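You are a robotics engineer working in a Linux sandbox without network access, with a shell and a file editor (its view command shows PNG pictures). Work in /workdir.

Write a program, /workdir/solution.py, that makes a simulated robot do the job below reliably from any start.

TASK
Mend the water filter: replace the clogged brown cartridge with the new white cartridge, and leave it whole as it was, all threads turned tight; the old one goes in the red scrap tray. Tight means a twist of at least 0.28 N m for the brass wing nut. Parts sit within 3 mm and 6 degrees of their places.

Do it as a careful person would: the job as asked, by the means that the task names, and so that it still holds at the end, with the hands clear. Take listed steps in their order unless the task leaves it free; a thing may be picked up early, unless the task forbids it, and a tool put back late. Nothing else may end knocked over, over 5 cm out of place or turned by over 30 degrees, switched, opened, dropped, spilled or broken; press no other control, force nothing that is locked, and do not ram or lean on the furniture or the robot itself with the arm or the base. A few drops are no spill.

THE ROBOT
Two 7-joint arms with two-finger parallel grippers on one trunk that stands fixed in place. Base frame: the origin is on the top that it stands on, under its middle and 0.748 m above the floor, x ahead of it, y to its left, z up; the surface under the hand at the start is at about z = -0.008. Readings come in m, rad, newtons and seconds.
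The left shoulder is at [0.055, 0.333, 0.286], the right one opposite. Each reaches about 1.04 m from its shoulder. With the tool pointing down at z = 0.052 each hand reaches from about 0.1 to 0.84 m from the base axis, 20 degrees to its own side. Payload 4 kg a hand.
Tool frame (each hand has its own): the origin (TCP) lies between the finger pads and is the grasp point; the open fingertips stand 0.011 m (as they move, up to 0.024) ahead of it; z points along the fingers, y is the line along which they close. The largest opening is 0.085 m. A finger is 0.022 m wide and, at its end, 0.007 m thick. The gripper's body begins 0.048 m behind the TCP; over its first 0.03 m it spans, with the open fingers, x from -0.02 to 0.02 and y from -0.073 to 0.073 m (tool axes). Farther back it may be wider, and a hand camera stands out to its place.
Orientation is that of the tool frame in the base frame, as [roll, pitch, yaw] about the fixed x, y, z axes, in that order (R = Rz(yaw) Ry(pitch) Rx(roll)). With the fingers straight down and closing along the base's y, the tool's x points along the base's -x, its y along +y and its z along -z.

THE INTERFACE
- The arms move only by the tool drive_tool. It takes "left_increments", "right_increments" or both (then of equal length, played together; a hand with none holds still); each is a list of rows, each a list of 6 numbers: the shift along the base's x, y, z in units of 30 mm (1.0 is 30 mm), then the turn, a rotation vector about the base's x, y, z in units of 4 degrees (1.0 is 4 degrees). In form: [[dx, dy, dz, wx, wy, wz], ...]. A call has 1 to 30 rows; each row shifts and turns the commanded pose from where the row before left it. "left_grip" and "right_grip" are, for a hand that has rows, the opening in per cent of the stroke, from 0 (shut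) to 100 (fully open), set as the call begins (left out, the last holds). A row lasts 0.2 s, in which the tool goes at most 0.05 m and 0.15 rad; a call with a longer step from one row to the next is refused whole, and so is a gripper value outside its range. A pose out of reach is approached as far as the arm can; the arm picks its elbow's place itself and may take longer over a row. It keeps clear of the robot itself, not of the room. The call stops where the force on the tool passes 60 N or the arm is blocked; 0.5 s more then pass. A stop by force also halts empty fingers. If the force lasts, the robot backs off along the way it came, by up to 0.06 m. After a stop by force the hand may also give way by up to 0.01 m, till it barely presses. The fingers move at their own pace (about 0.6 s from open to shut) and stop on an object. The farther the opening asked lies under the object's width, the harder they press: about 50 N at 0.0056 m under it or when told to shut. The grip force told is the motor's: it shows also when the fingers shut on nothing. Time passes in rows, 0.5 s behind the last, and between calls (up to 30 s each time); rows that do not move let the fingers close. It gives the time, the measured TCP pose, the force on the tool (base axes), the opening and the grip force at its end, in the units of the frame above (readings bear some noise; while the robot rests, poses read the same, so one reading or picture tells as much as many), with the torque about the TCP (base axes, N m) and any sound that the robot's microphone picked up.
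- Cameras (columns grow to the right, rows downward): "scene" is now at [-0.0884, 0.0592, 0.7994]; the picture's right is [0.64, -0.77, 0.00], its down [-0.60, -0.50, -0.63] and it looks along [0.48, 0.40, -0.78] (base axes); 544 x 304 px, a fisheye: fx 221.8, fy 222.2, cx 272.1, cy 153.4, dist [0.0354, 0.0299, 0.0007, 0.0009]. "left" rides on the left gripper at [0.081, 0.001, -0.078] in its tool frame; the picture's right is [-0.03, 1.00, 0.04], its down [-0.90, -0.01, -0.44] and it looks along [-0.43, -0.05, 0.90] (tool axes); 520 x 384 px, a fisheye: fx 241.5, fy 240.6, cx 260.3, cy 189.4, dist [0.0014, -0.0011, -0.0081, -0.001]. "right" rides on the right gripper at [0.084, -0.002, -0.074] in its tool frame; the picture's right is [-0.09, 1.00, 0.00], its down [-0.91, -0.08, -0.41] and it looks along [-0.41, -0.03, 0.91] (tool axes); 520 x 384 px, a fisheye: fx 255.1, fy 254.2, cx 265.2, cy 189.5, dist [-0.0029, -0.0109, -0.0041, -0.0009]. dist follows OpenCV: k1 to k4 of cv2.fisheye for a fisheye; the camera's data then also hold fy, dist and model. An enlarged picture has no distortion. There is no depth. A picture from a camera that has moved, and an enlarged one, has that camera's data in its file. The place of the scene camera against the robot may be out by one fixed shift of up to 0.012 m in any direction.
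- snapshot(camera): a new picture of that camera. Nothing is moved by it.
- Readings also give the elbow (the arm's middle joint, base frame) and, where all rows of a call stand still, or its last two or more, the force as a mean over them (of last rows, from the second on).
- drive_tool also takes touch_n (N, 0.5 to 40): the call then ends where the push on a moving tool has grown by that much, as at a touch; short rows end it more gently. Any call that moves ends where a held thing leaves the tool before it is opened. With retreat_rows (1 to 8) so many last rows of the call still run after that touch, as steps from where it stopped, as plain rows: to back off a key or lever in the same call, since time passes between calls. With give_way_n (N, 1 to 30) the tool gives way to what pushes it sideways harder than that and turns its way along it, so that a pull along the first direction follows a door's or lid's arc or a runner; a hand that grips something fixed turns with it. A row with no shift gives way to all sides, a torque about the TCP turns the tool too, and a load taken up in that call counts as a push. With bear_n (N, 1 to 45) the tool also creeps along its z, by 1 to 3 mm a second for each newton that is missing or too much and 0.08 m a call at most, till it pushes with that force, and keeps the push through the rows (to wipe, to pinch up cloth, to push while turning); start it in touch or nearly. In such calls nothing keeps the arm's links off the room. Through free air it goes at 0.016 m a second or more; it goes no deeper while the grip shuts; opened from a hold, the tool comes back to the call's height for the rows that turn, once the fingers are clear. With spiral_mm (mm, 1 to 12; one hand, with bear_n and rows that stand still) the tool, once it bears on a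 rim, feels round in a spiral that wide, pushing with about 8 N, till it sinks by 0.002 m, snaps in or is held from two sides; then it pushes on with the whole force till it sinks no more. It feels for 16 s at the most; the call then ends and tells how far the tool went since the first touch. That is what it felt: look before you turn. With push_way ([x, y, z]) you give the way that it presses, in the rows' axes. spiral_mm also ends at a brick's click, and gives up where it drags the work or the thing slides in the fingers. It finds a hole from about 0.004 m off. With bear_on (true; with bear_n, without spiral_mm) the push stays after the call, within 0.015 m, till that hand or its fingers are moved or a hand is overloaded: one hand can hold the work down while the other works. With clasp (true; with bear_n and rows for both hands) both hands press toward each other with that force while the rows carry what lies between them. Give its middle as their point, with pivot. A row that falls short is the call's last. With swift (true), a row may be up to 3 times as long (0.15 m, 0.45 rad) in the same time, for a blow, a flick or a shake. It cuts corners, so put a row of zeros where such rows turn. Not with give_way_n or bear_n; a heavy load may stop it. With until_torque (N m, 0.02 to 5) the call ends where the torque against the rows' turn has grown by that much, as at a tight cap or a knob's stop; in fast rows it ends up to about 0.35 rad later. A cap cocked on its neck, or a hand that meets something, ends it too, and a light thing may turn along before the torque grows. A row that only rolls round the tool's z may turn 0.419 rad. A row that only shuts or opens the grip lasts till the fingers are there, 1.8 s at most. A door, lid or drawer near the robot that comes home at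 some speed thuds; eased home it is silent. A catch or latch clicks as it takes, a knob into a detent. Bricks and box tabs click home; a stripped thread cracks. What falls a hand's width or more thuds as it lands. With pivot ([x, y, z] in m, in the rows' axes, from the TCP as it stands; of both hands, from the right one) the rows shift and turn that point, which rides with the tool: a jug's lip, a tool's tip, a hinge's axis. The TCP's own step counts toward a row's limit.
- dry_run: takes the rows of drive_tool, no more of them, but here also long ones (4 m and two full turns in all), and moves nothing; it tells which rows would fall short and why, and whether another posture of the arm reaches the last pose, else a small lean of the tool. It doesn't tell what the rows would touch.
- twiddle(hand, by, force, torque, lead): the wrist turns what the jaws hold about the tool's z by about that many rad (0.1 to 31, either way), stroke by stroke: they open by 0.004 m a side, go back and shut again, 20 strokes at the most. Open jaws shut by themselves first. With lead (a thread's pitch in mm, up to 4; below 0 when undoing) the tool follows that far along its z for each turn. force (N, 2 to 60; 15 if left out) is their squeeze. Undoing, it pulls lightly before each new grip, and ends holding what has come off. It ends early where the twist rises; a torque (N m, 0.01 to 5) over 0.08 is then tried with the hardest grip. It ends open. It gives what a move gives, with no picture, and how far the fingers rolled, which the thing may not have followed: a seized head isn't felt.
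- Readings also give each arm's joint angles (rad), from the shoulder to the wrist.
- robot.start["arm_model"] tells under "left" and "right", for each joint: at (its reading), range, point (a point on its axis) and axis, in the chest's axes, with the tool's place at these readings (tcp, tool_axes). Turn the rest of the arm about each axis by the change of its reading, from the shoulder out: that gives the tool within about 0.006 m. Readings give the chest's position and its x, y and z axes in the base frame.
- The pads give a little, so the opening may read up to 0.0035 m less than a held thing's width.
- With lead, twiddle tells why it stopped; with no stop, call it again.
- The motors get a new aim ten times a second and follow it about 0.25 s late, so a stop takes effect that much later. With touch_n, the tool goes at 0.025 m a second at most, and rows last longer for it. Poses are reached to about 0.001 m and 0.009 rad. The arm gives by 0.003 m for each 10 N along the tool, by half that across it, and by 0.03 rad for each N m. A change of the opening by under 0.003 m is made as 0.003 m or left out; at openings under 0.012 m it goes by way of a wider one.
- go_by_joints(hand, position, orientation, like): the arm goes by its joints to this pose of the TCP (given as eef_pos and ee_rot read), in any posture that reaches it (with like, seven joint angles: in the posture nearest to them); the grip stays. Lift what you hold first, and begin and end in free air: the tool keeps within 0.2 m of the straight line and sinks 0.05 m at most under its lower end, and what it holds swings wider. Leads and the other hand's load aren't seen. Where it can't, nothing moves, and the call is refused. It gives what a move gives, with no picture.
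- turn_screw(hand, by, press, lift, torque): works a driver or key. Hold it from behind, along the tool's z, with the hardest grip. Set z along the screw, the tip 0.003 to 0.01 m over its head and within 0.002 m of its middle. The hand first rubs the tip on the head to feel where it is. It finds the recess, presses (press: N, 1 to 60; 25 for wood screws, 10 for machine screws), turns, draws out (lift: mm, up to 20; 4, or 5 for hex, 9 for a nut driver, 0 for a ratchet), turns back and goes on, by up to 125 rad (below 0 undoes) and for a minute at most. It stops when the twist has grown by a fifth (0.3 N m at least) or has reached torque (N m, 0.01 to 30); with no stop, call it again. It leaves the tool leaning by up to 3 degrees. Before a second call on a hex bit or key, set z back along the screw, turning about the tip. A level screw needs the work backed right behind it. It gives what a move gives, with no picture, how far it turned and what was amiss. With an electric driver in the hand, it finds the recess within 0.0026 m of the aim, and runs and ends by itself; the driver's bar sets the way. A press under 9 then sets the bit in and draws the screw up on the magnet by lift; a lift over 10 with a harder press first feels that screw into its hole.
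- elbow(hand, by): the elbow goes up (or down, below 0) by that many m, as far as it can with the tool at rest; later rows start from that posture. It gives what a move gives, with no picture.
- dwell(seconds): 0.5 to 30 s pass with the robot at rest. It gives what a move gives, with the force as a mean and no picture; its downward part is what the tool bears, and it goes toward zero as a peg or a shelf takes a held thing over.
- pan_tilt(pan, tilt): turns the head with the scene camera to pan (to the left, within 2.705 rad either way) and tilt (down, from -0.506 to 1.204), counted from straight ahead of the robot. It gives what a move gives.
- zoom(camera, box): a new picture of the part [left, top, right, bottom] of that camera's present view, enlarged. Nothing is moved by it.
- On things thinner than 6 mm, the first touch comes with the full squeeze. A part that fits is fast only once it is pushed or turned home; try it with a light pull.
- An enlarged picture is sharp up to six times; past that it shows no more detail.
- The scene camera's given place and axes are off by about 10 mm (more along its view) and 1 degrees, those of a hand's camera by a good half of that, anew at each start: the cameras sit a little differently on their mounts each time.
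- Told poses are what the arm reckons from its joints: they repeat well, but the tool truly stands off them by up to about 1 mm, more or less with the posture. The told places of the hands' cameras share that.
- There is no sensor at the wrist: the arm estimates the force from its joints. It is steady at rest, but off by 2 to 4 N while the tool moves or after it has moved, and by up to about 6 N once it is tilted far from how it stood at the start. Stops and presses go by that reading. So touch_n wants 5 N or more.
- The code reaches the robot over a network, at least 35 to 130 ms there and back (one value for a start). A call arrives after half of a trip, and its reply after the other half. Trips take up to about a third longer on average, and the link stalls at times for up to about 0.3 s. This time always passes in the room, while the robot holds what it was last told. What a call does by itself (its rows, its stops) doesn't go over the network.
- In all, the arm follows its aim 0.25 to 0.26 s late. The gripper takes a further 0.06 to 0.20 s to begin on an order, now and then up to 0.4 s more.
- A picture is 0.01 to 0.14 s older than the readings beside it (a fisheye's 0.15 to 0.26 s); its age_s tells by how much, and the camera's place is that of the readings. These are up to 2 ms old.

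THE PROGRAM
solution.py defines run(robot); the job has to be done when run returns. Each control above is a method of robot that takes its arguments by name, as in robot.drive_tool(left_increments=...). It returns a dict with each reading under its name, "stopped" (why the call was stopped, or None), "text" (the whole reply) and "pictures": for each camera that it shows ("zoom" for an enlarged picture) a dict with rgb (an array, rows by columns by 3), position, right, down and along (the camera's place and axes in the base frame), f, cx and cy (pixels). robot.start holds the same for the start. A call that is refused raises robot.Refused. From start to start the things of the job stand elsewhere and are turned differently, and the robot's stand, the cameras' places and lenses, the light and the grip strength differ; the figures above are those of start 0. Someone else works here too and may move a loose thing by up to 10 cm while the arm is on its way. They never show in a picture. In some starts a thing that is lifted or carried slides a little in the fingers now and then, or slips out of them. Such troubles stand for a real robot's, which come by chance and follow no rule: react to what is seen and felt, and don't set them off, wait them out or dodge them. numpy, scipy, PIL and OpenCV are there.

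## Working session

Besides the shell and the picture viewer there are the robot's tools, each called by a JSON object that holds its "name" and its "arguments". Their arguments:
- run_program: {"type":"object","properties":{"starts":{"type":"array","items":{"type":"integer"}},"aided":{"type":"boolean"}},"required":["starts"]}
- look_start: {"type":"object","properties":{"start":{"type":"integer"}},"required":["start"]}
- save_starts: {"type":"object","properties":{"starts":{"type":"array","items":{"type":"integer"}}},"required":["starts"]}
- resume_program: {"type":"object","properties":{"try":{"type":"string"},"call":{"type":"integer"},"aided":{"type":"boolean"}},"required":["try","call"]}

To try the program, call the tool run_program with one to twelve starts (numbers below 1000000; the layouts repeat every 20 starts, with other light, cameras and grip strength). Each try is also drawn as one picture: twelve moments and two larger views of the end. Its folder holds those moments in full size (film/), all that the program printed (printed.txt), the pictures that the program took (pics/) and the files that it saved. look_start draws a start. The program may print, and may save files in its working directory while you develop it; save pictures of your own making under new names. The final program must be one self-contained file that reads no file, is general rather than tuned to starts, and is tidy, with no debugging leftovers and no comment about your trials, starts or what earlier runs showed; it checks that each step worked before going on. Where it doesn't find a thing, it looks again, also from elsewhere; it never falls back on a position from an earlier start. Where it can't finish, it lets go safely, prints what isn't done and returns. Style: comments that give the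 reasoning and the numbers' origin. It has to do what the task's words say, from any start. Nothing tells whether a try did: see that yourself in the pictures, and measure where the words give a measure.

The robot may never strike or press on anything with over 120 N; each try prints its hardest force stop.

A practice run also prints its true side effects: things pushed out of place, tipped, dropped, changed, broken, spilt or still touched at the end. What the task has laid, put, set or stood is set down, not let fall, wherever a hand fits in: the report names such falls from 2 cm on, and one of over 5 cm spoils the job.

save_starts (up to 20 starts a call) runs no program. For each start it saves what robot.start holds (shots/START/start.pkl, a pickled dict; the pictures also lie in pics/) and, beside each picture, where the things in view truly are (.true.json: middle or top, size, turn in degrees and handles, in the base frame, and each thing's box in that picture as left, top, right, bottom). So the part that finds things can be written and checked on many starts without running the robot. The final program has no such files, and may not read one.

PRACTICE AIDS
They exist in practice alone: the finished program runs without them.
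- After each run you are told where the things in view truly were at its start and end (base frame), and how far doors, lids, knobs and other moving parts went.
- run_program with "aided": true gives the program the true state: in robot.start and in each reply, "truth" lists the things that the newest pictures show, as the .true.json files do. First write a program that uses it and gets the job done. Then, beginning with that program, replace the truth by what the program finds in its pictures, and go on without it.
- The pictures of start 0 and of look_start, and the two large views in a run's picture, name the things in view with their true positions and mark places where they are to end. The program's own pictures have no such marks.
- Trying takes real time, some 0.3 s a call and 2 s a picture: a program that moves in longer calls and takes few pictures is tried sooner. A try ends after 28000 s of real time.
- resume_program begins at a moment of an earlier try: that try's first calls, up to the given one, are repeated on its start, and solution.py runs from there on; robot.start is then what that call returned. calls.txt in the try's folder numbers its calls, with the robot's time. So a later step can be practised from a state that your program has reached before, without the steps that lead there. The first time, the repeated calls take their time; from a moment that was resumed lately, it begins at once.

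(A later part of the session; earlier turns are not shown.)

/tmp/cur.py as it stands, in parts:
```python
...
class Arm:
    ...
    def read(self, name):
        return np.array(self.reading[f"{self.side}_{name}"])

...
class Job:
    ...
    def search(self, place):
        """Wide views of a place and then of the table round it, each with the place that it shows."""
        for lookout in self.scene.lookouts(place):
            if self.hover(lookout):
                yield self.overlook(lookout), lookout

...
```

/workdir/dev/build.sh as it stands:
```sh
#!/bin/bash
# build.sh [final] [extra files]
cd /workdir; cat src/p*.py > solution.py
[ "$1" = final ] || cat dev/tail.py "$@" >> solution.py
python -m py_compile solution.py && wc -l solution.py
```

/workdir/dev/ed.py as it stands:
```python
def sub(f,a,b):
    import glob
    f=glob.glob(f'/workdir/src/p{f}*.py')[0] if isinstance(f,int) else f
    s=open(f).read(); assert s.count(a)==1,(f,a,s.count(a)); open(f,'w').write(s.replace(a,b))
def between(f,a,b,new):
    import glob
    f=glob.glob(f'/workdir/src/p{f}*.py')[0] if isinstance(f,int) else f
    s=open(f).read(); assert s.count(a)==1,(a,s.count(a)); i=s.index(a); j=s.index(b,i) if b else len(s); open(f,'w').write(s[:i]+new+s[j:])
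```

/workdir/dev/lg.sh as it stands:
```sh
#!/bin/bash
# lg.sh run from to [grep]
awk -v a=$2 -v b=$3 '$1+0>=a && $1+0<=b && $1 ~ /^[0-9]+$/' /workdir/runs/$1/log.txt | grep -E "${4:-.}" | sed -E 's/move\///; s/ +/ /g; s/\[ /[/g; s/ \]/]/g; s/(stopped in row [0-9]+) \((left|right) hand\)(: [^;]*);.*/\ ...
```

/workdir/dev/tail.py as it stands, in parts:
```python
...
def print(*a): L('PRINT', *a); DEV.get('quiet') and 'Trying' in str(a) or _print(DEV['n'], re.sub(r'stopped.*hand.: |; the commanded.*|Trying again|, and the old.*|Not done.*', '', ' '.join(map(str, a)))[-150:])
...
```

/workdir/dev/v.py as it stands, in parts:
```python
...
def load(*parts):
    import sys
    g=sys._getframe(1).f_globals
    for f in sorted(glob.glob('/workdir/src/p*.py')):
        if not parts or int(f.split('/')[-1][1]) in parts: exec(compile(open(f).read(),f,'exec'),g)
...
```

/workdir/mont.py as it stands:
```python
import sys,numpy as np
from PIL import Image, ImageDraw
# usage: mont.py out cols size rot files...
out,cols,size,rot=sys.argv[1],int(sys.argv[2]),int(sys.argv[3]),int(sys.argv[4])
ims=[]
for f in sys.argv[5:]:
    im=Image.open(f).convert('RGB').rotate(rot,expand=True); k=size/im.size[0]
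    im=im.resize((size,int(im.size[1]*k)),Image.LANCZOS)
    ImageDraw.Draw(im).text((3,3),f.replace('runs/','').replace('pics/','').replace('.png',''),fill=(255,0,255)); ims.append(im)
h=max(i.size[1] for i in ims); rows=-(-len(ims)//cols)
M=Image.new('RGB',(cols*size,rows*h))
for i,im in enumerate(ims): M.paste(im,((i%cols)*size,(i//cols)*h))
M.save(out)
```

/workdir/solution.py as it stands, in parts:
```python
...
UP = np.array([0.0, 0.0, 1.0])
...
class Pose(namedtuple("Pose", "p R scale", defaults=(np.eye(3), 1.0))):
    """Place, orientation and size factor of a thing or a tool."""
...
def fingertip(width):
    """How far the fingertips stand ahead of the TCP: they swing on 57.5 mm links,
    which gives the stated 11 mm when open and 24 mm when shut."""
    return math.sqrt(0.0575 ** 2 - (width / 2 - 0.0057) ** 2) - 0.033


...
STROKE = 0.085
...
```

```bash
cd /workdir && for s in 174 162 167 175; do echo == $s; dev/lg.sh 029_start$s 0 2000 'PRINT|STEP|INSPECT|MOVED clear|close_on.* w (7|8)[0-9]\.' | cut -c1-150 | head -24; done
```

```text
== 174
164 MOVED clear filter dome [0.124, -0.124, 0.117] -> [0.155, -0.079, 0.037] tilt 90
175 INSPECT True dome on the table guess [155. -80. 40.] err [0. 1. 0.] tilt 90 true [0.155, -0.079, 0.037] 90
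186 work_x/grasp/close_on/grip l [150.1 -85.9 57.7] F [0 -2 0] T 0.01 w 83.6 
198 PRINT Trying again: the dome found no footing
215 STEP dome body calls 50
234 MOVED clear filter dome [0.553, 0.252, 0.116] -> [0.511, 0.224, 0.037] tilt 90
244 INSPECT True dome on the table guess [511. 224. 40.] err [-1. -0. 1.] tilt 90 true [0.511, 0.224, 0.037] 90
255 work_x/grasp/close_on/grip l [518.1 228.7 59.3] F [2 -1 0] T 0.05 w 82.9 
269 PRINT Trying again: the dome found no footing
285 STEP dome body calls 50
519 PRINT The filter is mended, and the old cartridge is in the tray.
== 162
138 PRINT Trying again: stopped in row 5: the held thing left the tool
147 INSPECT True dome on the filter guess [289. -18. 111.] err [-0. 1. -0.] tilt 0 true [0.29, -0.019, 0.11] 0
187 PRINT topple stopped in row 6: the held thing left the tool
201 INSPECT True dome on the table guess [536. 394. 63.] err [-1. 1. -0.] tilt 0 true [0.537, 0.392, 0.062] 0
201 STEP dome body calls 11
216 MOVED clear filter dome [0.569, 0.436, 0.113] -> [0.532, 0.388, 0.033] tilt 90
226 INSPECT True dome on the table guess [533. 391. 35.] err [-0. 1. -0.] tilt 90 true [0.532, 0.388, 0.033] 90
237 work_x/grasp/close_on/grip l [537.5 394.9 55.5] F [1 0 0] T 0.01 w 82.8 
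254 PRINT Trying again: the dome found no footing
267 MOVED clear filter dome [0.281, 0.626, 0.067] -> [0.274, 0.64, 0.062] tilt 9
268 MOVED clear filter dome [0.274, 0.64, 0.062] -> [0.273, 0.64, 0.166] tilt 9
270 PRINT Trying again: the dome is not where it should be
273 MOVED clear filter dome [0.273, 0.639, 0.166] -> [0.273, 0.639, 0.173] tilt 8
274 MOVED clear filter dome [0.273, 0.639, 0.173] -> [0.265, 0.56, 0.268] tilt 8
275 MOVED clear filter dome [0.265, 0.56, 0.268] -> [0.235, 0.541, 0.244] tilt 62
276 MOVED clear filter dome [0.235, 0.541, 0.244] -> [0.289, 0.783, -0.706] tilt 90
277 MOVED clear filter dome [0.289, 0.783, -0.706] -> [0.282, 0.735, -0.707] tilt 90
278 MOVED clear filter dome [0.282, 0.735, -0.707] -> [0.282, 0.731, -0.707] tilt 90
279 MOVED clear filter dome [0.282, 0.731, -0.707] -> [0.271, 0.666, -0.707] tilt 90
341 INSPECT False dome astray guess [451. 82. 35.] err [10. -40. 769.] tilt 0 true [0.271, 0.666, -0.707] 90
439 INSPECT False dome astray guess [307. -741. 35.] err [10. -40. 769.] tilt 0 true [0.271, 0.666, -0.707] 90
588 PRINT Giving up: the dome is nowhere to be seen
588 PRINT Not done: cap on the table, old cartridge in the tray, new cartridge on the filter, cap on the filter, dome on the filter, wing nut on the f
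== 167
148 MOVED clear filter dome [0.471, 0.222, 0.116] -> [0.407, 0.257, 0.041] tilt 91
158 INSPECT True dome on the table guess [409. 256. 43.] err [-1. -1. 0.] tilt 90 true [0.408, 0.257, 0.04] 90
169 work_x/grasp/close_on/grip l [415.4 250.9 64.1] F [-2 -3 4] T 0.13 w 81.6 
184 MOVED clear filter dome [0.378, -0.031, 0.073] -> [0.372, -0.04, 0.07] tilt 2
187 STEP dome body calls 38
204 PRINT topple stopped in row 6: the held thing left the tool
217 INSPECT True dome on the table guess [341. -77. 71.] err [-1. -1. 0.] tilt 0 true [0.337, -0.077, 0.071] 4
222 PRINT Trying again: the dome is not where it should be
234 INSPECT True dome on the table guess [341. -77. 71.] err [-1. -0. 0.] tilt 0 true [0.337, -0.077, 0.071] 4
267 STEP dome body calls 60
366 PRINT Trying again: the cap is not where it should be
378 INSPECT True cap on the table guess [390. -618. 13.] err [-0. -1. -2.] tilt 0 true [0.389, -0.617, 0.009] 0
448 PRINT Trying again: stopped in row 6: the held thing left the tool
460 INSPECT True wing nut on the table guess [365. 47. 12.] err [-1. -1. 1.] tilt 0 true [0.366, 0.048, 0.008] 0
542 PRINT The filter is mended, and the old cartridge is in the tray.
== 175
155 MOVED clear filter dome [0.184, -0.154, 0.121] -> [0.15, -0.104, 0.042] tilt 90
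165 INSPECT True dome on the table guess [150. -105. 43.] err [-0. -1. 1.] tilt 90 true [0.15, -0.104, 0.042] 90
183 work_x/grasp/close_on/grip r [154.8 -110.7 62.3] F [0 -1 -1] T 0.17 w 83.1 
201 MOVED clear filter dome [0.57, -0.461, 0.075] -> [0.563, -0.456, 0.071] tilt 2
202 MOVED clear filter dome [0.563, -0.456, 0.071] -> [0.563, -0.456, 0.178] tilt 2
204 PRINT Trying again: the dome is not where it should be
207 MOVED clear filter dome [0.563, -0.456, 0.178] -> [0.563, -0.456, 0.281] tilt 2
208 MOVED clear filter dome [0.563, -0.456, 0.281] -> [0.563, -0.456, 0.357] tilt 2
209 MOVED clear filter dome [0.563, -0.456, 0.357] -> [0.7, -0.283, 0.351] tilt 31
210 MOVED clear filter dome [0.7, -0.283, 0.351] -> [0.644, -0.343, 0.345] tilt 49
211 MOVED clear filter dome [0.644, -0.343, 0.345] -> [0.537, -0.453, 0.343] tilt 71
214 MOVED clear filter dome [0.537, -0.453, 0.343] -> [0.482, -0.358, 0.269] tilt 71
217 MOVED clear filter dome [0.482, -0.358, 0.269] -> [0.482, -0.358, 0.343] tilt 71
218 MOVED clear filter dome [0.482, -0.358, 0.343] -> [0.638, -0.198, 0.343] tilt 71
221 MOVED clear filter dome [0.638, -0.199, 0.343] -> [0.598, -0.259, 0.343] tilt 71
223 INSPECT False dome astray guess [581. -205. 43.] err [-29. -202. -272.] tilt 0 true [0.599, -0.259, 0.343] 71
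224 MOVED clear filter dome [0.599, -0.259, 0.343] -> [0.647, -0.51, 0.343] tilt 71
225 MOVED clear filter dome [0.647, -0.51, 0.343] -> [0.666, -0.516, 0.323] tilt 71
228 MOVED clear filter dome [0.666, -0.516, 0.323] -> [0.412, -0.511, 0.269] tilt 72
231 MOVED clear filter dome [0.412, -0.511, 0.269] -> [0.345, -0.391, 0.269] tilt 72
234 MOVED clear filter dome [0.345, -0.391, 0.269] -> [0.272, -0.505, 0.268] tilt 73
237 MOVED clear filter dome [0.272, -0.505, 0.269] -> [0.337, -0.56, 0.07] tilt 180
399 INSPECT False dome astray guess [513. -218. 43.] err [233. 99. 1.] tilt 0 true [0.337, -0.56, 0.07] 180
486 PRINT Giving up: the dome is nowhere to be seen
```

View /workdir/runs/029_start175/film.png

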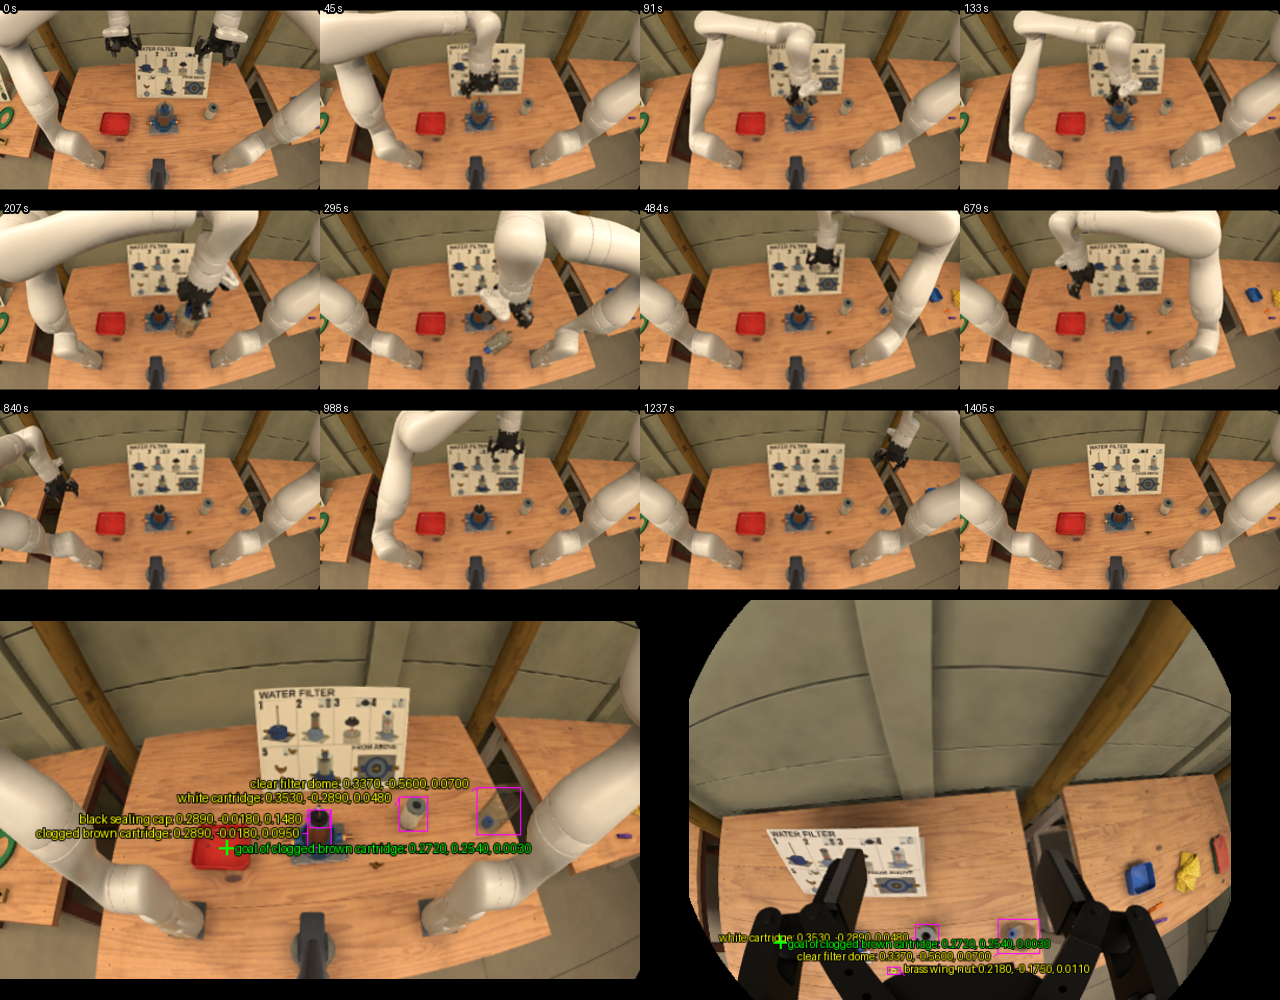

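```bash
cd /workdir/dev && cat > /tmp/e4.py <<'E'
import sys; sys.path.insert(0,'/workdir/dev')
from ed import *
between(5,'''            # The waist is held 8 mm from the fingertips''','''            for askew, lean, roll''','''            if girth > STROKE - 0.0025:  # it could stay wedged in the open hand
                continue
            # The waist is held 8 mm from the fingertips, which keeps them off the table when the part stands.
            back, way = Pose((0.008 - fingertip(girth)) * UP), reading.R[:, 2]
''')
E
python3 /tmp/e4.py; cd ..; dev/build.sh final; awk 'length>120{print FILENAME": "FNR}' solution.py; python3 -m pyflakes solution.py 2>&1 | head; rm -rf src_v5; cp -r src src_v5; cp solution.py dev/final_v5.py; dev/lg.sh 029_start167 214 266 'FIT|STANCE [0-9]{1,2} |close_on' | cut -c1-140; diff dev/final_v4.py solution.py | grep -c '^[<>]'
```

```text
1702 solution.py
python3.13: No module named pyflakes
217 FIT inspect/locate DOME [330.4 -78.4 3.9] tilt 4.5 s 1.048 share 0.77
222 FIT grasp/sight DOME [341.1 -77. 2.2] tilt 0.0 s 1.048 share 0.46
234 FIT inspect/locate DOME [330.9 -77.6 3.7] tilt 4.2 s 1.048 share 0.78
242 FIT grasp/calibrate ? [-0.4 0.5 -10.7] tilt 179.2 s 1.0 share 0.95
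247 FIT grasp/sight DOME [341.8 -75.8 1.7] tilt 0.0 s 1.048 share 0.58
251 work_x/grasp/close_on/grip r [342.3 -75.7 151.2] F [0 0 0] T -0.13 w 35.2 
257 FIT set_down/check_hold DOME [-10. 0.1 149.1] tilt 175.8 s 1.048 share 0.7
164
```

{"name": "run_program", "arguments": {"starts": [210,211,212,213,214,215,216,217,218,219]}}

```text
start 210: the program ran to its end; ended at 817 s after 437 calls; force stops 0; side effects: none; picture: runs/030_start210/film.png
truly, at the start (base frame, m): white cartridge middle [0.287, -0.232, 0.034], turned 127.0 degrees; black sealing cap middle [0.31, -0.037, 0.125], turned -85.0 degrees; clear filter dome middle [0.31, -0.037, 0.098], turned -85.0 degrees; brass wing nut middle [0.31, -0.037, 0.172], turned -85.0 degrees; clogged brown cartridge middle [0.31, -0.037, 0.077], turned -85.0 degrees; bore scrap top [0.308, 0.205, -0.006], turned -82.0 degrees; red scrap tray middle [0.308, 0.205, 0.006], turned -82.0 degrees; leaflet middle [0.616, -0.13, 0.119], turned -105.0 degrees
truly, at the end (base frame, m): white cartridge middle [0.311, -0.037, 0.077], turned 103.0 degrees; black sealing cap middle [0.31, -0.038, 0.125], turned -96.0 degrees; clear filter dome middle [0.31, -0.038, 0.098], turned -74.0 degrees; brass wing nut middle [0.31, -0.037, 0.172], turned -43.0 degrees; clogged brown cartridge middle [0.309, 0.207, 0.038], turned 22.0 degrees; bore scrap top [0.308, 0.205, -0.006], turned -82.0 degrees
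Trying again: stopped in row 6 (left hand): the held thing left the tool; the commanded pose is now the measured one
Trying again: stopped (right hand): the held thing left the tool; the commanded pose is now the measured one
The filter is mended, and the old cartridge is in the tray.

start 211: the program ran to its end; ended at 1340 s after 529 calls; force stops 0; side effects: none; picture: runs/030_start211/film.png
truly, at the start (base frame, m): white cartridge middle [0.426, -0.011, 0.043], turned -75.0 degrees; black sealing cap middle [0.573, 0.0, 0.14], turned -179.0 degrees; clear filter dome middle [0.573, 0.0, 0.111], turned -179.0 degrees; brass wing nut middle [0.573, 0.0, 0.191], turned -17.0 degrees; clogged brown cartridge middle [0.573, 0.0, 0.089], turned -179.0 degrees; bore scrap top [0.844, 0.028, 0.0], turned 172.0 degrees; leaflet middle [0.534, -0.294, 0.138], turned -180.0 degrees
truly, at the end (base frame, m): white cartridge middle [0.426, -0.011, 0.043], turned -75.0 degrees; black sealing cap middle [0.573, 0.0, 0.14], turned -179.0 degrees; clear filter dome middle [0.573, 0.0, 0.111], turned -179.0 degrees; brass wing nut middle [0.573, 0.0, 0.199], turned 37.0 degrees; clogged brown cartridge middle [0.573, 0.0, 0.089], turned -179.0 degrees; bore scrap top [0.844, 0.028, 0.0], turned 172.0 degrees
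Trying again: stopped in row 6 (left hand): the held thing left the tool; the commanded pose is now the measured one
Giving up: the wing nut is nowhere to be seen
Not done: wing nut on the table, dome on the table, cap on the table, old cartridge in the tray, new cartridge on the filter, cap on the filter, dome on the filter, wing nut on the filter

start 212: the program ran to its end; ended at 713 s after 402 calls; force stops 0; side effects: none; picture: runs/030_start212/film.png
truly, at the start (base frame, m): white cartridge middle [0.342, -0.228, 0.038], turned -58.0 degrees; black sealing cap middle [0.279, -0.071, 0.128], turned -87.0 degrees; clear filter dome middle [0.279, -0.071, 0.101], turned -87.0 degrees; brass wing nut middle [0.279, -0.071, 0.176], turned 13.0 degrees; clogged brown cartridge middle [0.279, -0.071, 0.081], turned -87.0 degrees; bore scrap top [0.24, 0.178, -0.001], turned -74.0 degrees; leaflet middle [0.556, -0.158, 0.121], turned -92.0 degrees; red scrap tray middle [0.24, 0.178, 0.01], turned -74.0 degrees
truly, at the end (base frame, m): white cartridge middle [0.279, -0.071, 0.081], turned 37.0 degrees; black sealing cap middle [0.279, -0.071, 0.128], turned -74.0 degrees; clear filter dome middle [0.279, -0.07, 0.101], turned -78.0 degrees; brass wing nut middle [0.279, -0.071, 0.174], turned -74.0 degrees; clogged brown cartridge middle [0.241, 0.18, 0.042], turned -44.0 degrees; bore scrap top [0.24, 0.178, -0.001], turned -74.0 degrees
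Trying again: the new cartridge is not where it should be
Trying again: stopped in row 10 (left hand): the held thing left the tool; the commanded pose is now the measured one
The filter is mended, and the old cartridge is in the tray.

start 213: the program ran to its end; ended at 663 s after 378 calls; force stops 0; side effects: none; picture: runs/030_start213/film.png
truly, at the start (base frame, m): white cartridge middle [0.329, 0.35, 0.04], turned -88.0 degrees; black sealing cap middle [0.362, 0.185, 0.14], turned -148.0 degrees; clear filter dome middle [0.362, 0.185, 0.11], turned -148.0 degrees; brass wing nut middle [0.362, 0.185, 0.192], turned -148.0 degrees; clogged brown cartridge middle [0.362, 0.185, 0.087], turned -148.0 degrees; bore scrap top [0.573, 0.321, -0.004], turned -164.0 degrees; leaflet middle [0.513, -0.048, 0.127], turned -138.0 degrees
truly, at the end (base frame, m): white cartridge middle [0.362, 0.185, 0.087], turned -98.0 degrees; black sealing cap middle [0.362, 0.185, 0.14], turned 118.0 degrees; clear filter dome middle [0.362, 0.186, 0.11], turned -150.0 degrees; brass wing nut middle [0.362, 0.185, 0.192], turned -88.0 degrees; clogged brown cartridge middle [0.573, 0.319, 0.044], turned -147.0 degrees; bore scrap top [0.573, 0.321, -0.004], turned -164.0 degrees
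The filter is mended, and the old cartridge is in the tray.

start 214: the program ran to its end; ended at 852 s after 465 calls; force stops 0; side effects: none; picture: runs/030_start214/film.png
truly, at the start (base frame, m): white cartridge middle [0.137, -0.234, 0.043], turned -63.0 degrees; black sealing cap middle [0.319, -0.022, 0.144], turned -85.0 degrees; clear filter dome middle [0.319, -0.022, 0.114], turned -85.0 degrees; brass wing nut middle [0.319, -0.022, 0.198], turned -85.0 degrees; clogged brown cartridge middle [0.319, -0.022, 0.091], turned -85.0 degrees; bore scrap top [0.319, 0.252, -0.002], turned -91.0 degrees
truly, at the end (base frame, m): white cartridge middle [0.319, -0.022, 0.091], turned -69.0 degrees; black sealing cap middle [0.319, -0.023, 0.144], turned -93.0 degrees; clear filter dome middle [0.318, -0.022, 0.114], turned -45.0 degrees; brass wing nut middle [0.319, -0.022, 0.198], turned 114.0 degrees; clogged brown cartridge middle [0.321, 0.251, 0.047], turned 33.0 degrees; bore scrap top [0.319, 0.252, -0.002], turned -91.0 degrees
Trying again: stopped in row 6 (left hand): the held thing left the tool; the commanded pose is now the measured one
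Trying again: stopped in row 4 (left hand): the held thing left the tool; the commanded pose is now the measured one
Trying again: stopped in row 2 (left hand): the held thing left the tool; the commanded pose is now the measured one
Trying again: stopped in row 19 (right hand): the held thing left the tool; the commanded pose is now the measured one
The filter is mended, and the old cartridge is in the tray.

start 215: the program ran to its end; ended at 733 s after 423 calls; force stops 0; side effects: none; picture: runs/030_start215/film.png
truly, at the start (base frame, m): white cartridge middle [0.353, -0.289, 0.048], turned -16.0 degrees; black sealing cap middle [0.289, -0.018, 0.148], turned -85.0 degrees; clear filter dome middle [0.289, -0.018, 0.118], turned -85.0 degrees; brass wing nut middle [0.289, -0.018, 0.201], turned -1.0 degrees; clogged brown cartridge middle [0.289, -0.018, 0.095], turned -85.0 degrees; bore scrap top [0.272, 0.254, 0.003], turned -89.0 degrees; leaflet middle [0.57, -0.067, 0.138], turned -88.0 degrees
truly, at the end (base frame, m): white cartridge middle [0.289, -0.019, 0.095], turned 95.0 degrees; black sealing cap middle [0.289, -0.019, 0.148], turned -81.0 degrees; clear filter dome middle [0.289, -0.017, 0.118], turned -79.0 degrees; brass wing nut middle [0.289, -0.018, 0.201], turned -167.0 degrees; clogged brown cartridge middle [0.274, 0.259, 0.051], turned -103.0 degrees; bore scrap top [0.272, 0.254, 0.003], turned -89.0 degrees
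Trying again: the new cartridge is not where it should be
Trying again: the dome sits badly in the fingers
The filter is mended, and the old cartridge is in the tray.

start 216: the program ran to its end; ended at 657 s after 377 calls; force stops 0; side effects: none; picture: runs/030_start216/film.png
truly, at the start (base frame, m): white cartridge middle [0.442, 0.114, 0.041], turned -83.0 degrees; black sealing cap middle [0.463, 0.026, 0.136], turned -176.0 degrees; clear filter dome middle [0.463, 0.026, 0.107], turned -176.0 degrees; brass wing nut middle [0.463, 0.026, 0.186], turned -176.0 degrees; clogged brown cartridge middle [0.463, 0.026, 0.086], turned -176.0 degrees; bore scrap top [0.701, 0.05, -0.002], turned -165.0 degrees; leaflet middle [0.396, -0.328, 0.132], turned -165.0 degrees
truly, at the end (base frame, m): white cartridge middle [0.464, 0.026, 0.086], turned -125.0 degrees; black sealing cap middle [0.464, 0.026, 0.136], turned -176.0 degrees; clear filter dome middle [0.464, 0.026, 0.107], turned -175.0 degrees; brass wing nut middle [0.463, 0.026, 0.186], turned 159.0 degrees; clogged brown cartridge middle [0.702, 0.045, 0.045], turned 151.0 degrees; bore scrap top [0.701, 0.05, -0.002], turned -165.0 degrees
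The filter is mended, and the old cartridge is in the tray.

start 217: the program ran to its end; ended at 1175 s after 618 calls; force stops 2, the hardest at 64 N; side effects: none; picture: runs/030_start217/film.png
truly, at the start (base frame, m): white cartridge middle [0.302, -0.213, 0.039], turned -28.0 degrees; black sealing cap middle [0.267, -0.024, 0.13], turned -76.0 degrees; clear filter dome middle [0.267, -0.024, 0.102], turned -76.0 degrees; brass wing nut middle [0.267, -0.024, 0.177], turned -76.0 degrees; clogged brown cartridge middle [0.267, -0.024, 0.082], turned -76.0 degrees; bore scrap top [0.199, 0.219, -0.001], turned -76.0 degrees; leaflet middle [0.516, 0.117, 0.137], turned -66.0 degrees; red scrap tray middle [0.199, 0.219, 0.011], turned -76.0 degrees
truly, at the end (base frame, m): white cartridge middle [0.267, -0.024, 0.082], turned 58.0 degrees; black sealing cap middle [0.267, -0.023, 0.13], turned -78.0 degrees; clear filter dome middle [0.268, -0.023, 0.102], turned -121.0 degrees; brass wing nut middle [0.267, -0.024, 0.186], turned -41.0 degrees; clogged brown cartridge middle [0.203, 0.219, 0.043], turned -68.0 degrees; bore scrap top [0.199, 0.22, -0.001], turned -76.0 degrees
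Trying again: the wing nut does not go down
Trying again: the wing nut does not go down
Trying again: the wing nut does not go down
Trying again: the wing nut does not go down
Trying again: the wing nut does not go down
Trying again: the wing nut does not go down
Trying again: stopped in row 2 (left hand): the force on the tool passed its limit at 64 N (the readings are from after the stop); the commanded pose is now the measured one
Giving up: the wing nut could not be put on the filter
Not done: wing nut on the filter

start 218: the program ran to its end; ended at 652 s after 380 calls; force stops 0; side effects: none; picture: runs/030_start218/film.png
truly, at the start (base frame, m): white cartridge middle [0.386, -0.195, 0.035], turned 106.0 degrees; black sealing cap middle [0.259, -0.096, 0.123], turned -87.0 degrees; clear filter dome middle [0.259, -0.096, 0.097], turned -87.0 degrees; brass wing nut middle [0.259, -0.096, 0.169], turned -87.0 degrees; clogged brown cartridge middle [0.259, -0.096, 0.077], turned -87.0 degrees; bore scrap top [0.253, 0.15, -0.003], turned -68.0 degrees; leaflet middle [0.6, -0.189, 0.127], turned -97.0 degrees; red scrap tray middle [0.253, 0.15, 0.007], turned -68.0 degrees
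truly, at the end (base frame, m): white cartridge middle [0.259, -0.097, 0.077], turned 31.0 degrees; black sealing cap middle [0.259, -0.097, 0.123], turned -88.0 degrees; clear filter dome middle [0.259, -0.096, 0.097], turned -63.0 degrees; brass wing nut middle [0.259, -0.096, 0.169], turned 4.0 degrees; clogged brown cartridge middle [0.252, 0.15, 0.039], turned -38.0 degrees; bore scrap top [0.253, 0.15, -0.003], turned -68.0 degrees
Trying again: stopped in row 11 (left hand): the held thing left the tool; the commanded pose is now the measured one
The filter is mended, and the old cartridge is in the tray.

start 219: the program ran to its end; ended at 624 s after 368 calls; force stops 0; side effects: none; picture: runs/030_start219/film.png
truly, at the start (base frame, m): white cartridge middle [0.436, -0.092, 0.036], turned -162.0 degrees; black sealing cap middle [0.443, 0.076, 0.126], turned -168.0 degrees; clear filter dome middle [0.443, 0.076, 0.099], turned -168.0 degrees; brass wing nut middle [0.443, 0.076, 0.174], turned -168.0 degrees; clogged brown cartridge middle [0.443, 0.076, 0.079], turned -168.0 degrees; bore scrap top [0.67, 0.141, -0.003], turned 178.0 degrees; leaflet middle [0.596, -0.284, 0.117], turned -164.0 degrees
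truly, at the end (base frame, m): white cartridge middle [0.444, 0.076, 0.079], turned -136.0 degrees; black sealing cap middle [0.444, 0.075, 0.126], turned -168.0 degrees; clear filter dome middle [0.443, 0.076, 0.099], turned -168.0 degrees; brass wing nut middle [0.443, 0.076, 0.174], turned -90.0 degrees; clogged brown cartridge middle [0.672, 0.141, 0.04], turned -174.0 degrees; bore scrap top [0.67, 0.141, -0.003], turned 178.0 degrees
The filter is mended, and the old cartridge is in the tray.
```

```bash
cd /workdir; cat > dev/cams.py <<'E'
import sys,glob,json,re
r=sys.argv[1]; a,b=int(sys.argv[2]),int(sys.argv[3])
num=lambda f:int(re.findall(r'(\d+)_zoom',f)[0])
fs=sorted(glob.glob(f'/workdir/runs/{r}/pics/*_zoom.json'),key=num)
print(r,len(fs),' '.join(f"{num(f)}({','.join(str(round(x*100)) for x in json.load(open(f))['position'])})" for f in fs[a:b]))
E
python3 dev/cams.py 030_start211 0 16; python3 dev/cams.py 030_start217 0 90
```

```text
030_start211 112 7(-8,0,79) 8(-8,0,79) 9(-8,0,79) 10(-8,0,79) 17(64,0,36) 21(64,0,36) 22(64,0,36) 27(63,6,33) 30(54,-7,33) 34(64,-5,33) 41(66,1,32) 149(66,10,36) 153(49,-10,36) 156(61,-2,36) 160(49,15,36) 164(44,-7,36)
030_start217 93 7(-8,-1,79) 8(-8,-1,79) 9(-8,-1,79) 10(-8,-1,79) 15(28,-6,43) 18(28,-6,43) 19(28,-6,43) 24(34,1,32) 28(21,-8,32) 31(31,-9,32) 39(32,-8,30) 156(23,-18,31) 158(23,-18,31) 169(23,-18,13) 176(31,-9,28) 186(39,-19,42) 187(39,-19,42) 198(39,-19,23) 205(31,-9,25) 215(48,52,42) 216(48,52,42) 227(48,52,13) 234(26,0,47) 237(26,0,47) 242(26,0,27) 252(28,10,40) 255(19,24,40) 266(19,24,23) 270(22,26,36) 274(34,-20,36) 282(32,-22,23) 292(28,0,39) 302(28,0,27) 306(44,50,43) 313(48,52,13) 323(31,-9,42) 332(31,-9,25) 336(42,-14,35) 342(39,-19,23) 351(25,-10,42) 355(25,-10,30) 364(25,-10,28) 368(16,-20,35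) 374(19,-23,13) 384(33,-8,31) 390(33,-8,28) 396(33,-8,28) 401(32,-8,28) 406(21,-25,31) 407(21,-25,31) 418(21,-25,13) 422(20,-21,35) 428(21,-25,13) 438(31,-9,31) 444(31,-9,28) 449(31,-9,28) 455(31,-9,28) 460(21,-25,31) 461(21,-25,31) 471(21,-25,13) 475(20,-21,35) 482(21,-25,13) 491(31,-9,31) 497(31,-9,28) 503(31,-9,28) 508(31,-9,28) 513(21,-25,31) 514(21,-25,31) 525(21,-25,13) 529(20,-21,35) 535(21,-25,13) 544(31,-9,31) 550(31,-9,28) 556(31,-9,28) 561(31,-9,28) 566(21,-25,31) 567(21,-25,31) 577(21,-25,13) 582(20,-21,35) 588(21,-25,13) 597(31,-9,31) 603(31,-9,28) 609(31,-9,28) 614(31,-9,28) 619(21,-25,31) 620(21,-25,31) 630(21,-25,13) 634(20,-21,35) 641(21,-25,13) 650(31,-9,31)
```

```bash
cd /workdir && python3 mont.py /tmp/m.png 4 380 0 $(for n in 41 149 153; do echo runs/030_start211/pics/$(printf %03d $n)_zoom.png; done) $(for n in 31 39 364 374 384 390 396 401 438; do echo runs/030_start217/pics/$(printf %03d $n)_zoom.png; done); python3 dev/cams.py 030_start217 89 95; tail -32 runs/030_start217/calls.txt | awk '{printf "%s %s %s | ", $1,$2,$4}'
```

```text
030_start217 93 650(31,-9,31) 656(31,-9,28) 661(31,-9,28) 667(31,-9,28)
587 1102.5 drive_tool | 588 1104.3 drive_tool | 589 1107.0 drive_tool | 590 1108.9 go_by_joints | 591 1109.7 drive_tool | 592 1109.8 zoom | 593 1111.6 drive_tool | 594 1113.0 drive_tool | 595 1114.7 drive_tool | 596 1116.1 drive_tool | 597 1116.9 drive_tool | 598 1117.0 zoom | 599 1134.8 drive_tool | 600 1136.2 drive_tool | 601 1137.6 drive_tool | 602 1138.4 drive_tool | 603 1138.5 zoom | 604 1156.3 drive_tool | 605 1157.8 drive_tool | 606 1159.2 drive_tool | 607 1160.0 drive_tool | 608 1160.1 zoom | 609 1161.5 drive_tool | 610 1163.1 drive_tool | 611 1163.8 drive_tool | 612 1165.4 drive_tool | 613 1166.5 drive_tool | 614 1167.6 drive_tool |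 615 1168.6 drive_tool | 616 1169.9 drive_tool | 617 1171.0 drive_tool | 618 1175.1 go_by_joints | 
```

View /tmp/m.png

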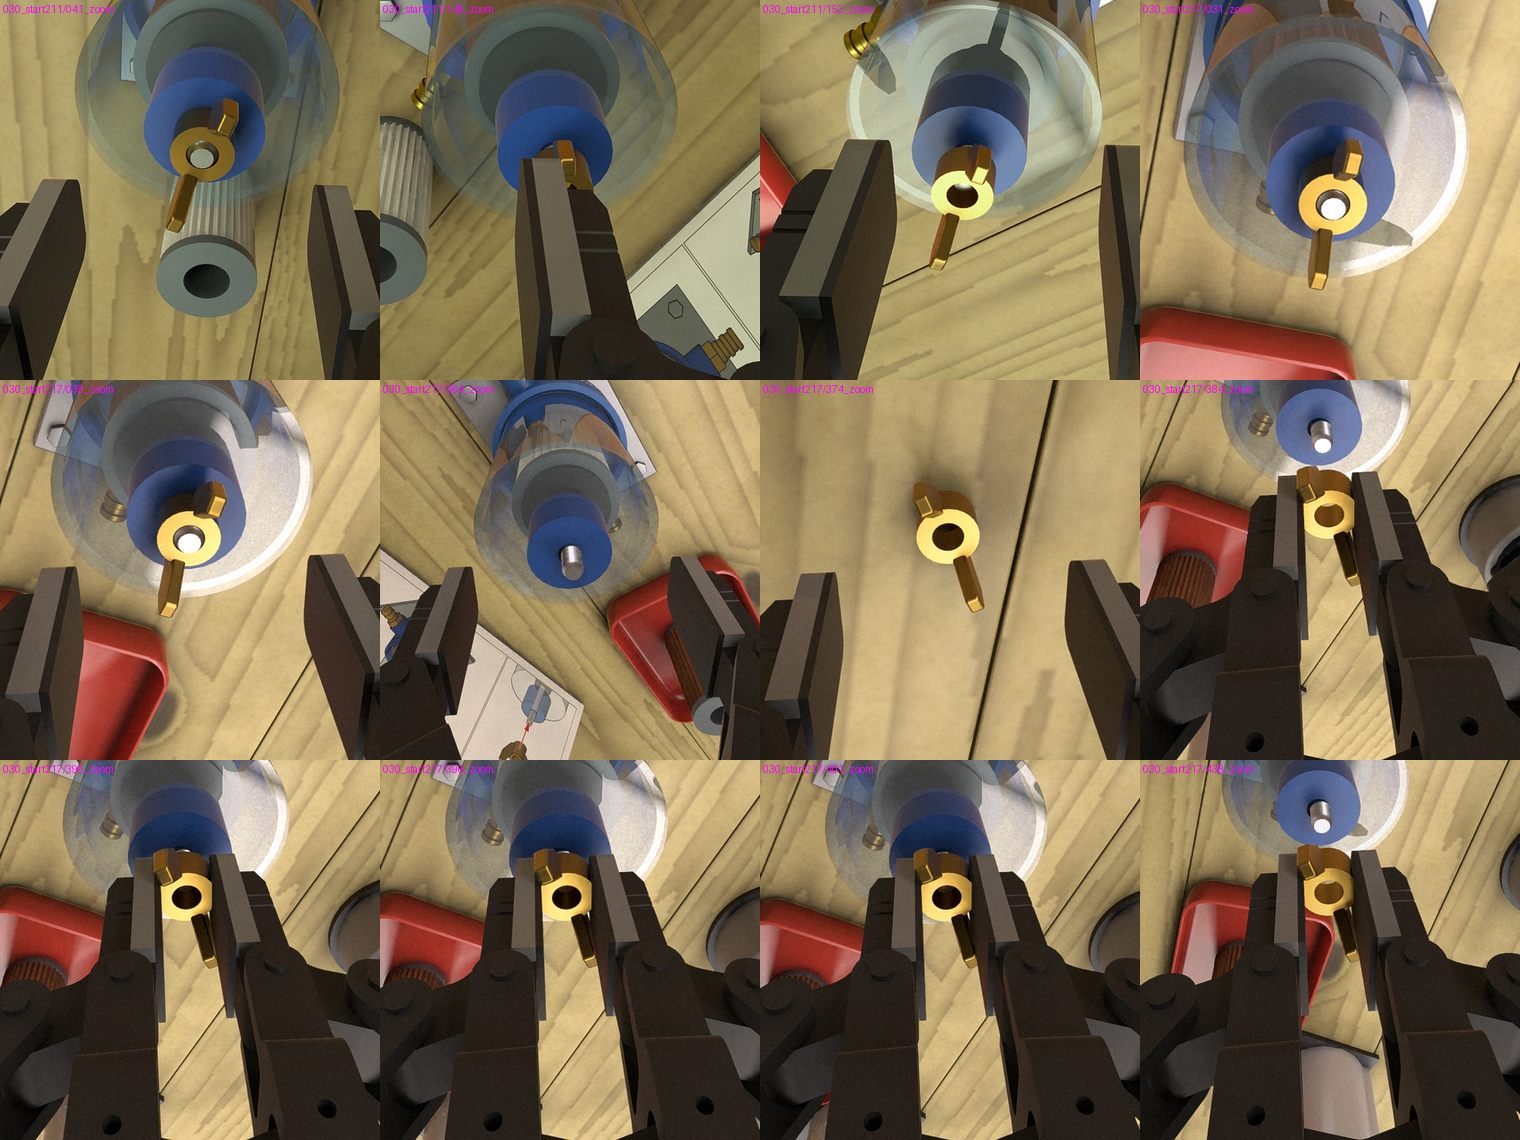

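```bash
cd /workdir && cat > dev/margins.py <<'E'
import glob,pickle,re,numpy as np,sys,math
SEAT={'CARTRIDGE':45,'CAP':129,'DOME':45,'NUT':180}
out={k:[] for k in SEAT}
for f in sorted(g for p in sys.argv[1:] for g in glob.glob(f'/workdir/runs/{p}_start*/log.txt')):
    try: D=pickle.load(open(f[:-3]+'pkl','rb'))
    except Exception: continue
    if not D.get('base'): continue
    table,s=D['base'][0][2]*1000,D['base'][2]; cur=None; z=None; seated=None
    for l in open(f):
        l=re.sub(r'\[ +','[',l)
        m=re.search(r'FIT \S*(fit_on|holds_well)/check_hold (\w+) \[([^\]]*)\] tilt ([\d.]+).* share ([\d.]+)',l)
        if m: cur=(m[2],np.array(m[3].split(),float),float(m[4]),float(m[5])); spiral=0
        if 'feel_round' in l: spiral=1
        m=re.search(r'fit_on/lower/move ([lr]) \[([^\]]*)\]',l)
        if m: z=float(m[2].split()[2]); side=m[1]
        m=re.search(r'nut_is_tight/spin [lr] \[([^\]]*)\]',l)
        if m: seated=float(m[1].split()[2])
        m=re.search(r'FIT let_go/sight (\w+) \[([^\]]*)\].* share ([\d.]+)',l)
        if m and z is not None and cur and cur[0]==m[1]:
            a=math.radians(180-cur[2]); hang=np.linalg.norm(cur[1]); seat=table+SEAT[cur[0]]*s
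            out[cur[0]].append((s,z-hang-seat,float(m[2].split()[2])-seat,(seated-hang-seat) if cur[0]=='NUT' and seated else 0,cur[3],float(m[3]),f[14:-8])); z=None
        if 'PRINT' in l: z=None
for k,v in out.items():
    a=np.array([r[:6] for r in v]); q=lambda x:np.round(np.percentile(x,[0,5,50,95,100]),2)
    print(k,len(v),'touch-seat',q(a[:,1]),'sight-seat',q(a[:,2]),'hold share',q(a[:,4]),'sight share',q(a[:,5]))
v=sorted(out['NUT']); a=np.array([r[:6] for r in v])
print('nut touch-rest',np.round(np.percentile(a[:,1]-(13*a[:,0]-5),[0,5,50,95,100]),2),'slope',np.polyfit(a[:,0]-1,a[:,1],1),'seated',np.round(np.percentile(a[:,3],[0,5,50,95,100]),2))
print(' '.join(f'{r[0]:.2f}:{r[1]:.1f}' for r in v))
E
python3 dev/margins.py '019' '02*'
```

```text
CARTRIDGE 38 touch-seat [-1.88 -1.43 -0.43  0.89  1.45] sight-seat [-1.69 -0.79 -0.06  0.68  0.91] hold share [0.67 0.7  0.86 0.96 0.97] sight share [0.69 0.71 0.76 0.84 0.91]
CAP 37 touch-seat [-1.25 -1.   -0.44  0.34  1.15] sight-seat [-0.73 -0.65 -0.06  0.61  1.05] hold share [0.86 0.87 0.91 0.96 0.98] sight share [0.67 0.69 0.74 0.79 0.79]
DOME 36 touch-seat [-1.39 -0.98 -0.23  0.41  0.63] sight-seat [-0.59 -0.48 -0.16  0.26  0.37] hold share [0.72 0.73 0.83 0.88 0.89] sight share [0.7  0.73 0.82 0.85 0.86]
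NUT 35 touch-seat [5.61 6.09 7.1  9.   9.98] sight-seat [-0.4  -0.27  0.08  0.69  0.77] hold share [0.67 0.8  0.85 0.9  0.9 ] sight share [0.79 0.81 0.84 0.88 0.89]
nut touch-rest [-2.36 -1.74 -0.72  0.97  1.29] slope [6.54510123 7.34254867] seated [-2.74 -2.38 -1.55 -0.39  0.18]
0.91:7.4 0.91:7.8 0.92:7.6 0.92:7.6 0.93:6.5 0.94:5.6 0.94:8.3 0.96:6.7 0.97:6.1 0.98:7.1 0.98:7.0 0.98:6.3 0.98:6.3 0.98:7.7 0.99:6.3 0.99:6.0 0.99:6.4 0.99:6.8 0.99:8.8 0.99:8.8 1.00:7.1 1.00:7.3 1.01:6.9 1.01:6.5 1.01:6.7 1.03:6.8 1.05:6.3 1.05:7.5 1.05:10.0 1.06:7.0 1.06:8.8 1.06:7.5 1.06:9.4 1.06:8.4 1.07:8.2
```

```bash
cd /workdir && cat > dev/slips.py <<'E'
import glob,re,sys
for f in sorted(g for p in sys.argv[1:] for g in glob.glob(f'/workdir/runs/{p}_start*/log.txt')):
    L=open(f).read().split('\n')
    for i,l in enumerate(L):
        if 'left the tool' in l and 'PRINT' not in l:
            l=re.sub(r'\[ +','[',l); where=l.split()[2].replace('move/','').replace('work_x/','').replace('move_x/','').replace('bring_x/',''); pos=re.search(r'\[([^\]]*)\]',l)[1].split()
            nxt=next((m for m in L[i:] if 'INSPECT' in m),'')
            m=re.search(r'INSPECT \w+ (\w+).*true \[(.*)\] (\w+)',nxt)
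            if m:
                t=[float(x)*1000 for x in m[2].split(',')]
                print(m[1],where[-32:],'z',pos[2][:3],'moved',round(((t[0]-float(pos[0]))**2+(t[1]-float(pos[1]))**2)**.5),'endz',round(t[2]),'tilt',m[3])
E
python3 dev/slips.py '02*' | sort | cut -c1-90
```

```text
cap fit_on/bring/rise/move z 211 moved 3 endz 7 tilt 0
cap fit_on/bring/swing z 347 moved 21 endz 3 tilt 0
cap grasp/move z 60. moved 1 endz 6 tilt 0
cap set_down/bring/rise/move z 119 moved 12 endz 6 tilt 0
cap set_down/bring/swing z 256 moved 1 endz 6 tilt 0
dome fit_on/rise/move z 262 moved 162 endz 42 tilt 90
dome grasp/move z 207 moved 1 endz 110 tilt 0
dome grasp/move z 76. moved 77 endz 35 tilt 90
dome grasp/move z 82. moved 8 endz 35 tilt 90
dome set_down/bring/rise/move z 151 moved 138 endz 33 tilt 90
dome set_down/bring/rise/move z 265 moved 135 endz 33 tilt 90
dome set_down/line_up/move z 165 moved 105 endz 33 tilt 90
dome set_down/lower/move z 158 moved 11 endz 62 tilt 0
dome topple/grasp/move z 166 moved 5 endz 62 tilt 0
dome topple/move z 171 moved 67 endz 62 tilt 0
dome topple/move z 177 moved 52 endz 71 tilt 4
new fit_on/bring/swing/swing z 296 moved 100 endz 19 tilt 90
new set_down/bring/move z 197 moved 85 endz 22 tilt 90
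new set_down/bring/rise/move z 154 moved 96 endz 19 tilt 90
new set_down/bring/rise/move z 174 moved 61 endz 22 tilt 90
new set_down/bring/swing/swing z 282 moved 155 endz 19 tilt 90
new set_down/bring/swing/swing/swing z 290 moved 62 endz 41 tilt 0
new set_down/line_up/move z 114 moved 3 endz 41 tilt 0
old find_tray/search/hover/rise/move z 266 moved 82 endz 28 tilt 90
old grasp/move z 62. moved 22 endz 21 tilt 90
old nd_tray/search/hover/swing/swing z 292 moved 89 endz 22 tilt 90
old own/find_tray/search/hover/swing z 303 moved 95 endz 21 tilt 90
old set_down/bring/rise/move z 209 moved 10 endz 21 tilt 90
old set_down/bring/rise/move z 228 moved 16 endz 21 tilt 90
wing fit_on/bring/rise/move z 171 moved 47 endz 0 tilt 90
wing fit_on/bring/swing z 229 moved 13 endz 3 tilt 0
wing fit_on/bring/swing z 335 moved 5 endz 6 tilt 0
wing grasp/close_on/grip z 16. moved 58 endz -3 tilt 121
wing grasp/move z 56. moved 4 endz 8 tilt 0
wing set_down/bring/move z 142 moved 78 endz -2 tilt 90
wing set_down/bring/move z 184 moved 193 endz 1 tilt 90
wing set_down/bring/rise/move z 149 moved 56 endz 3 tilt 0
wing set_down/bring/swing z 341 moved 74 endz 7 tilt 90
wing set_down/bring/swing/swing/swing z 229 moved 84 endz -3 tilt 121
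wing set_down/bring/swing/swing/swing z 230 moved 117 endz 5 tilt 0
```

```bash
cd /workdir && python3 dev/cams.py 030_start215 34 60
```

```text
030_start215 56 273(39,-39,24) 285(30,0,42) 295(30,0,28) 299(48,29,36) 306(52,28,13) 316(33,-8,42) 324(33,-8,27) 328(15,-15,35) 334(17,-19,25) 343(33,-8,46) 348(17,-19,47) 349(17,-19,47) 360(17,-19,25) 364(15,-15,36) 369(17,-19,25) 379(33,-8,46) 383(33,-8,32) 391(33,-8,30) 395(23,-21,36) 402(19,-25,13) 411(29,-10,33) 471(37,-3,32)
```

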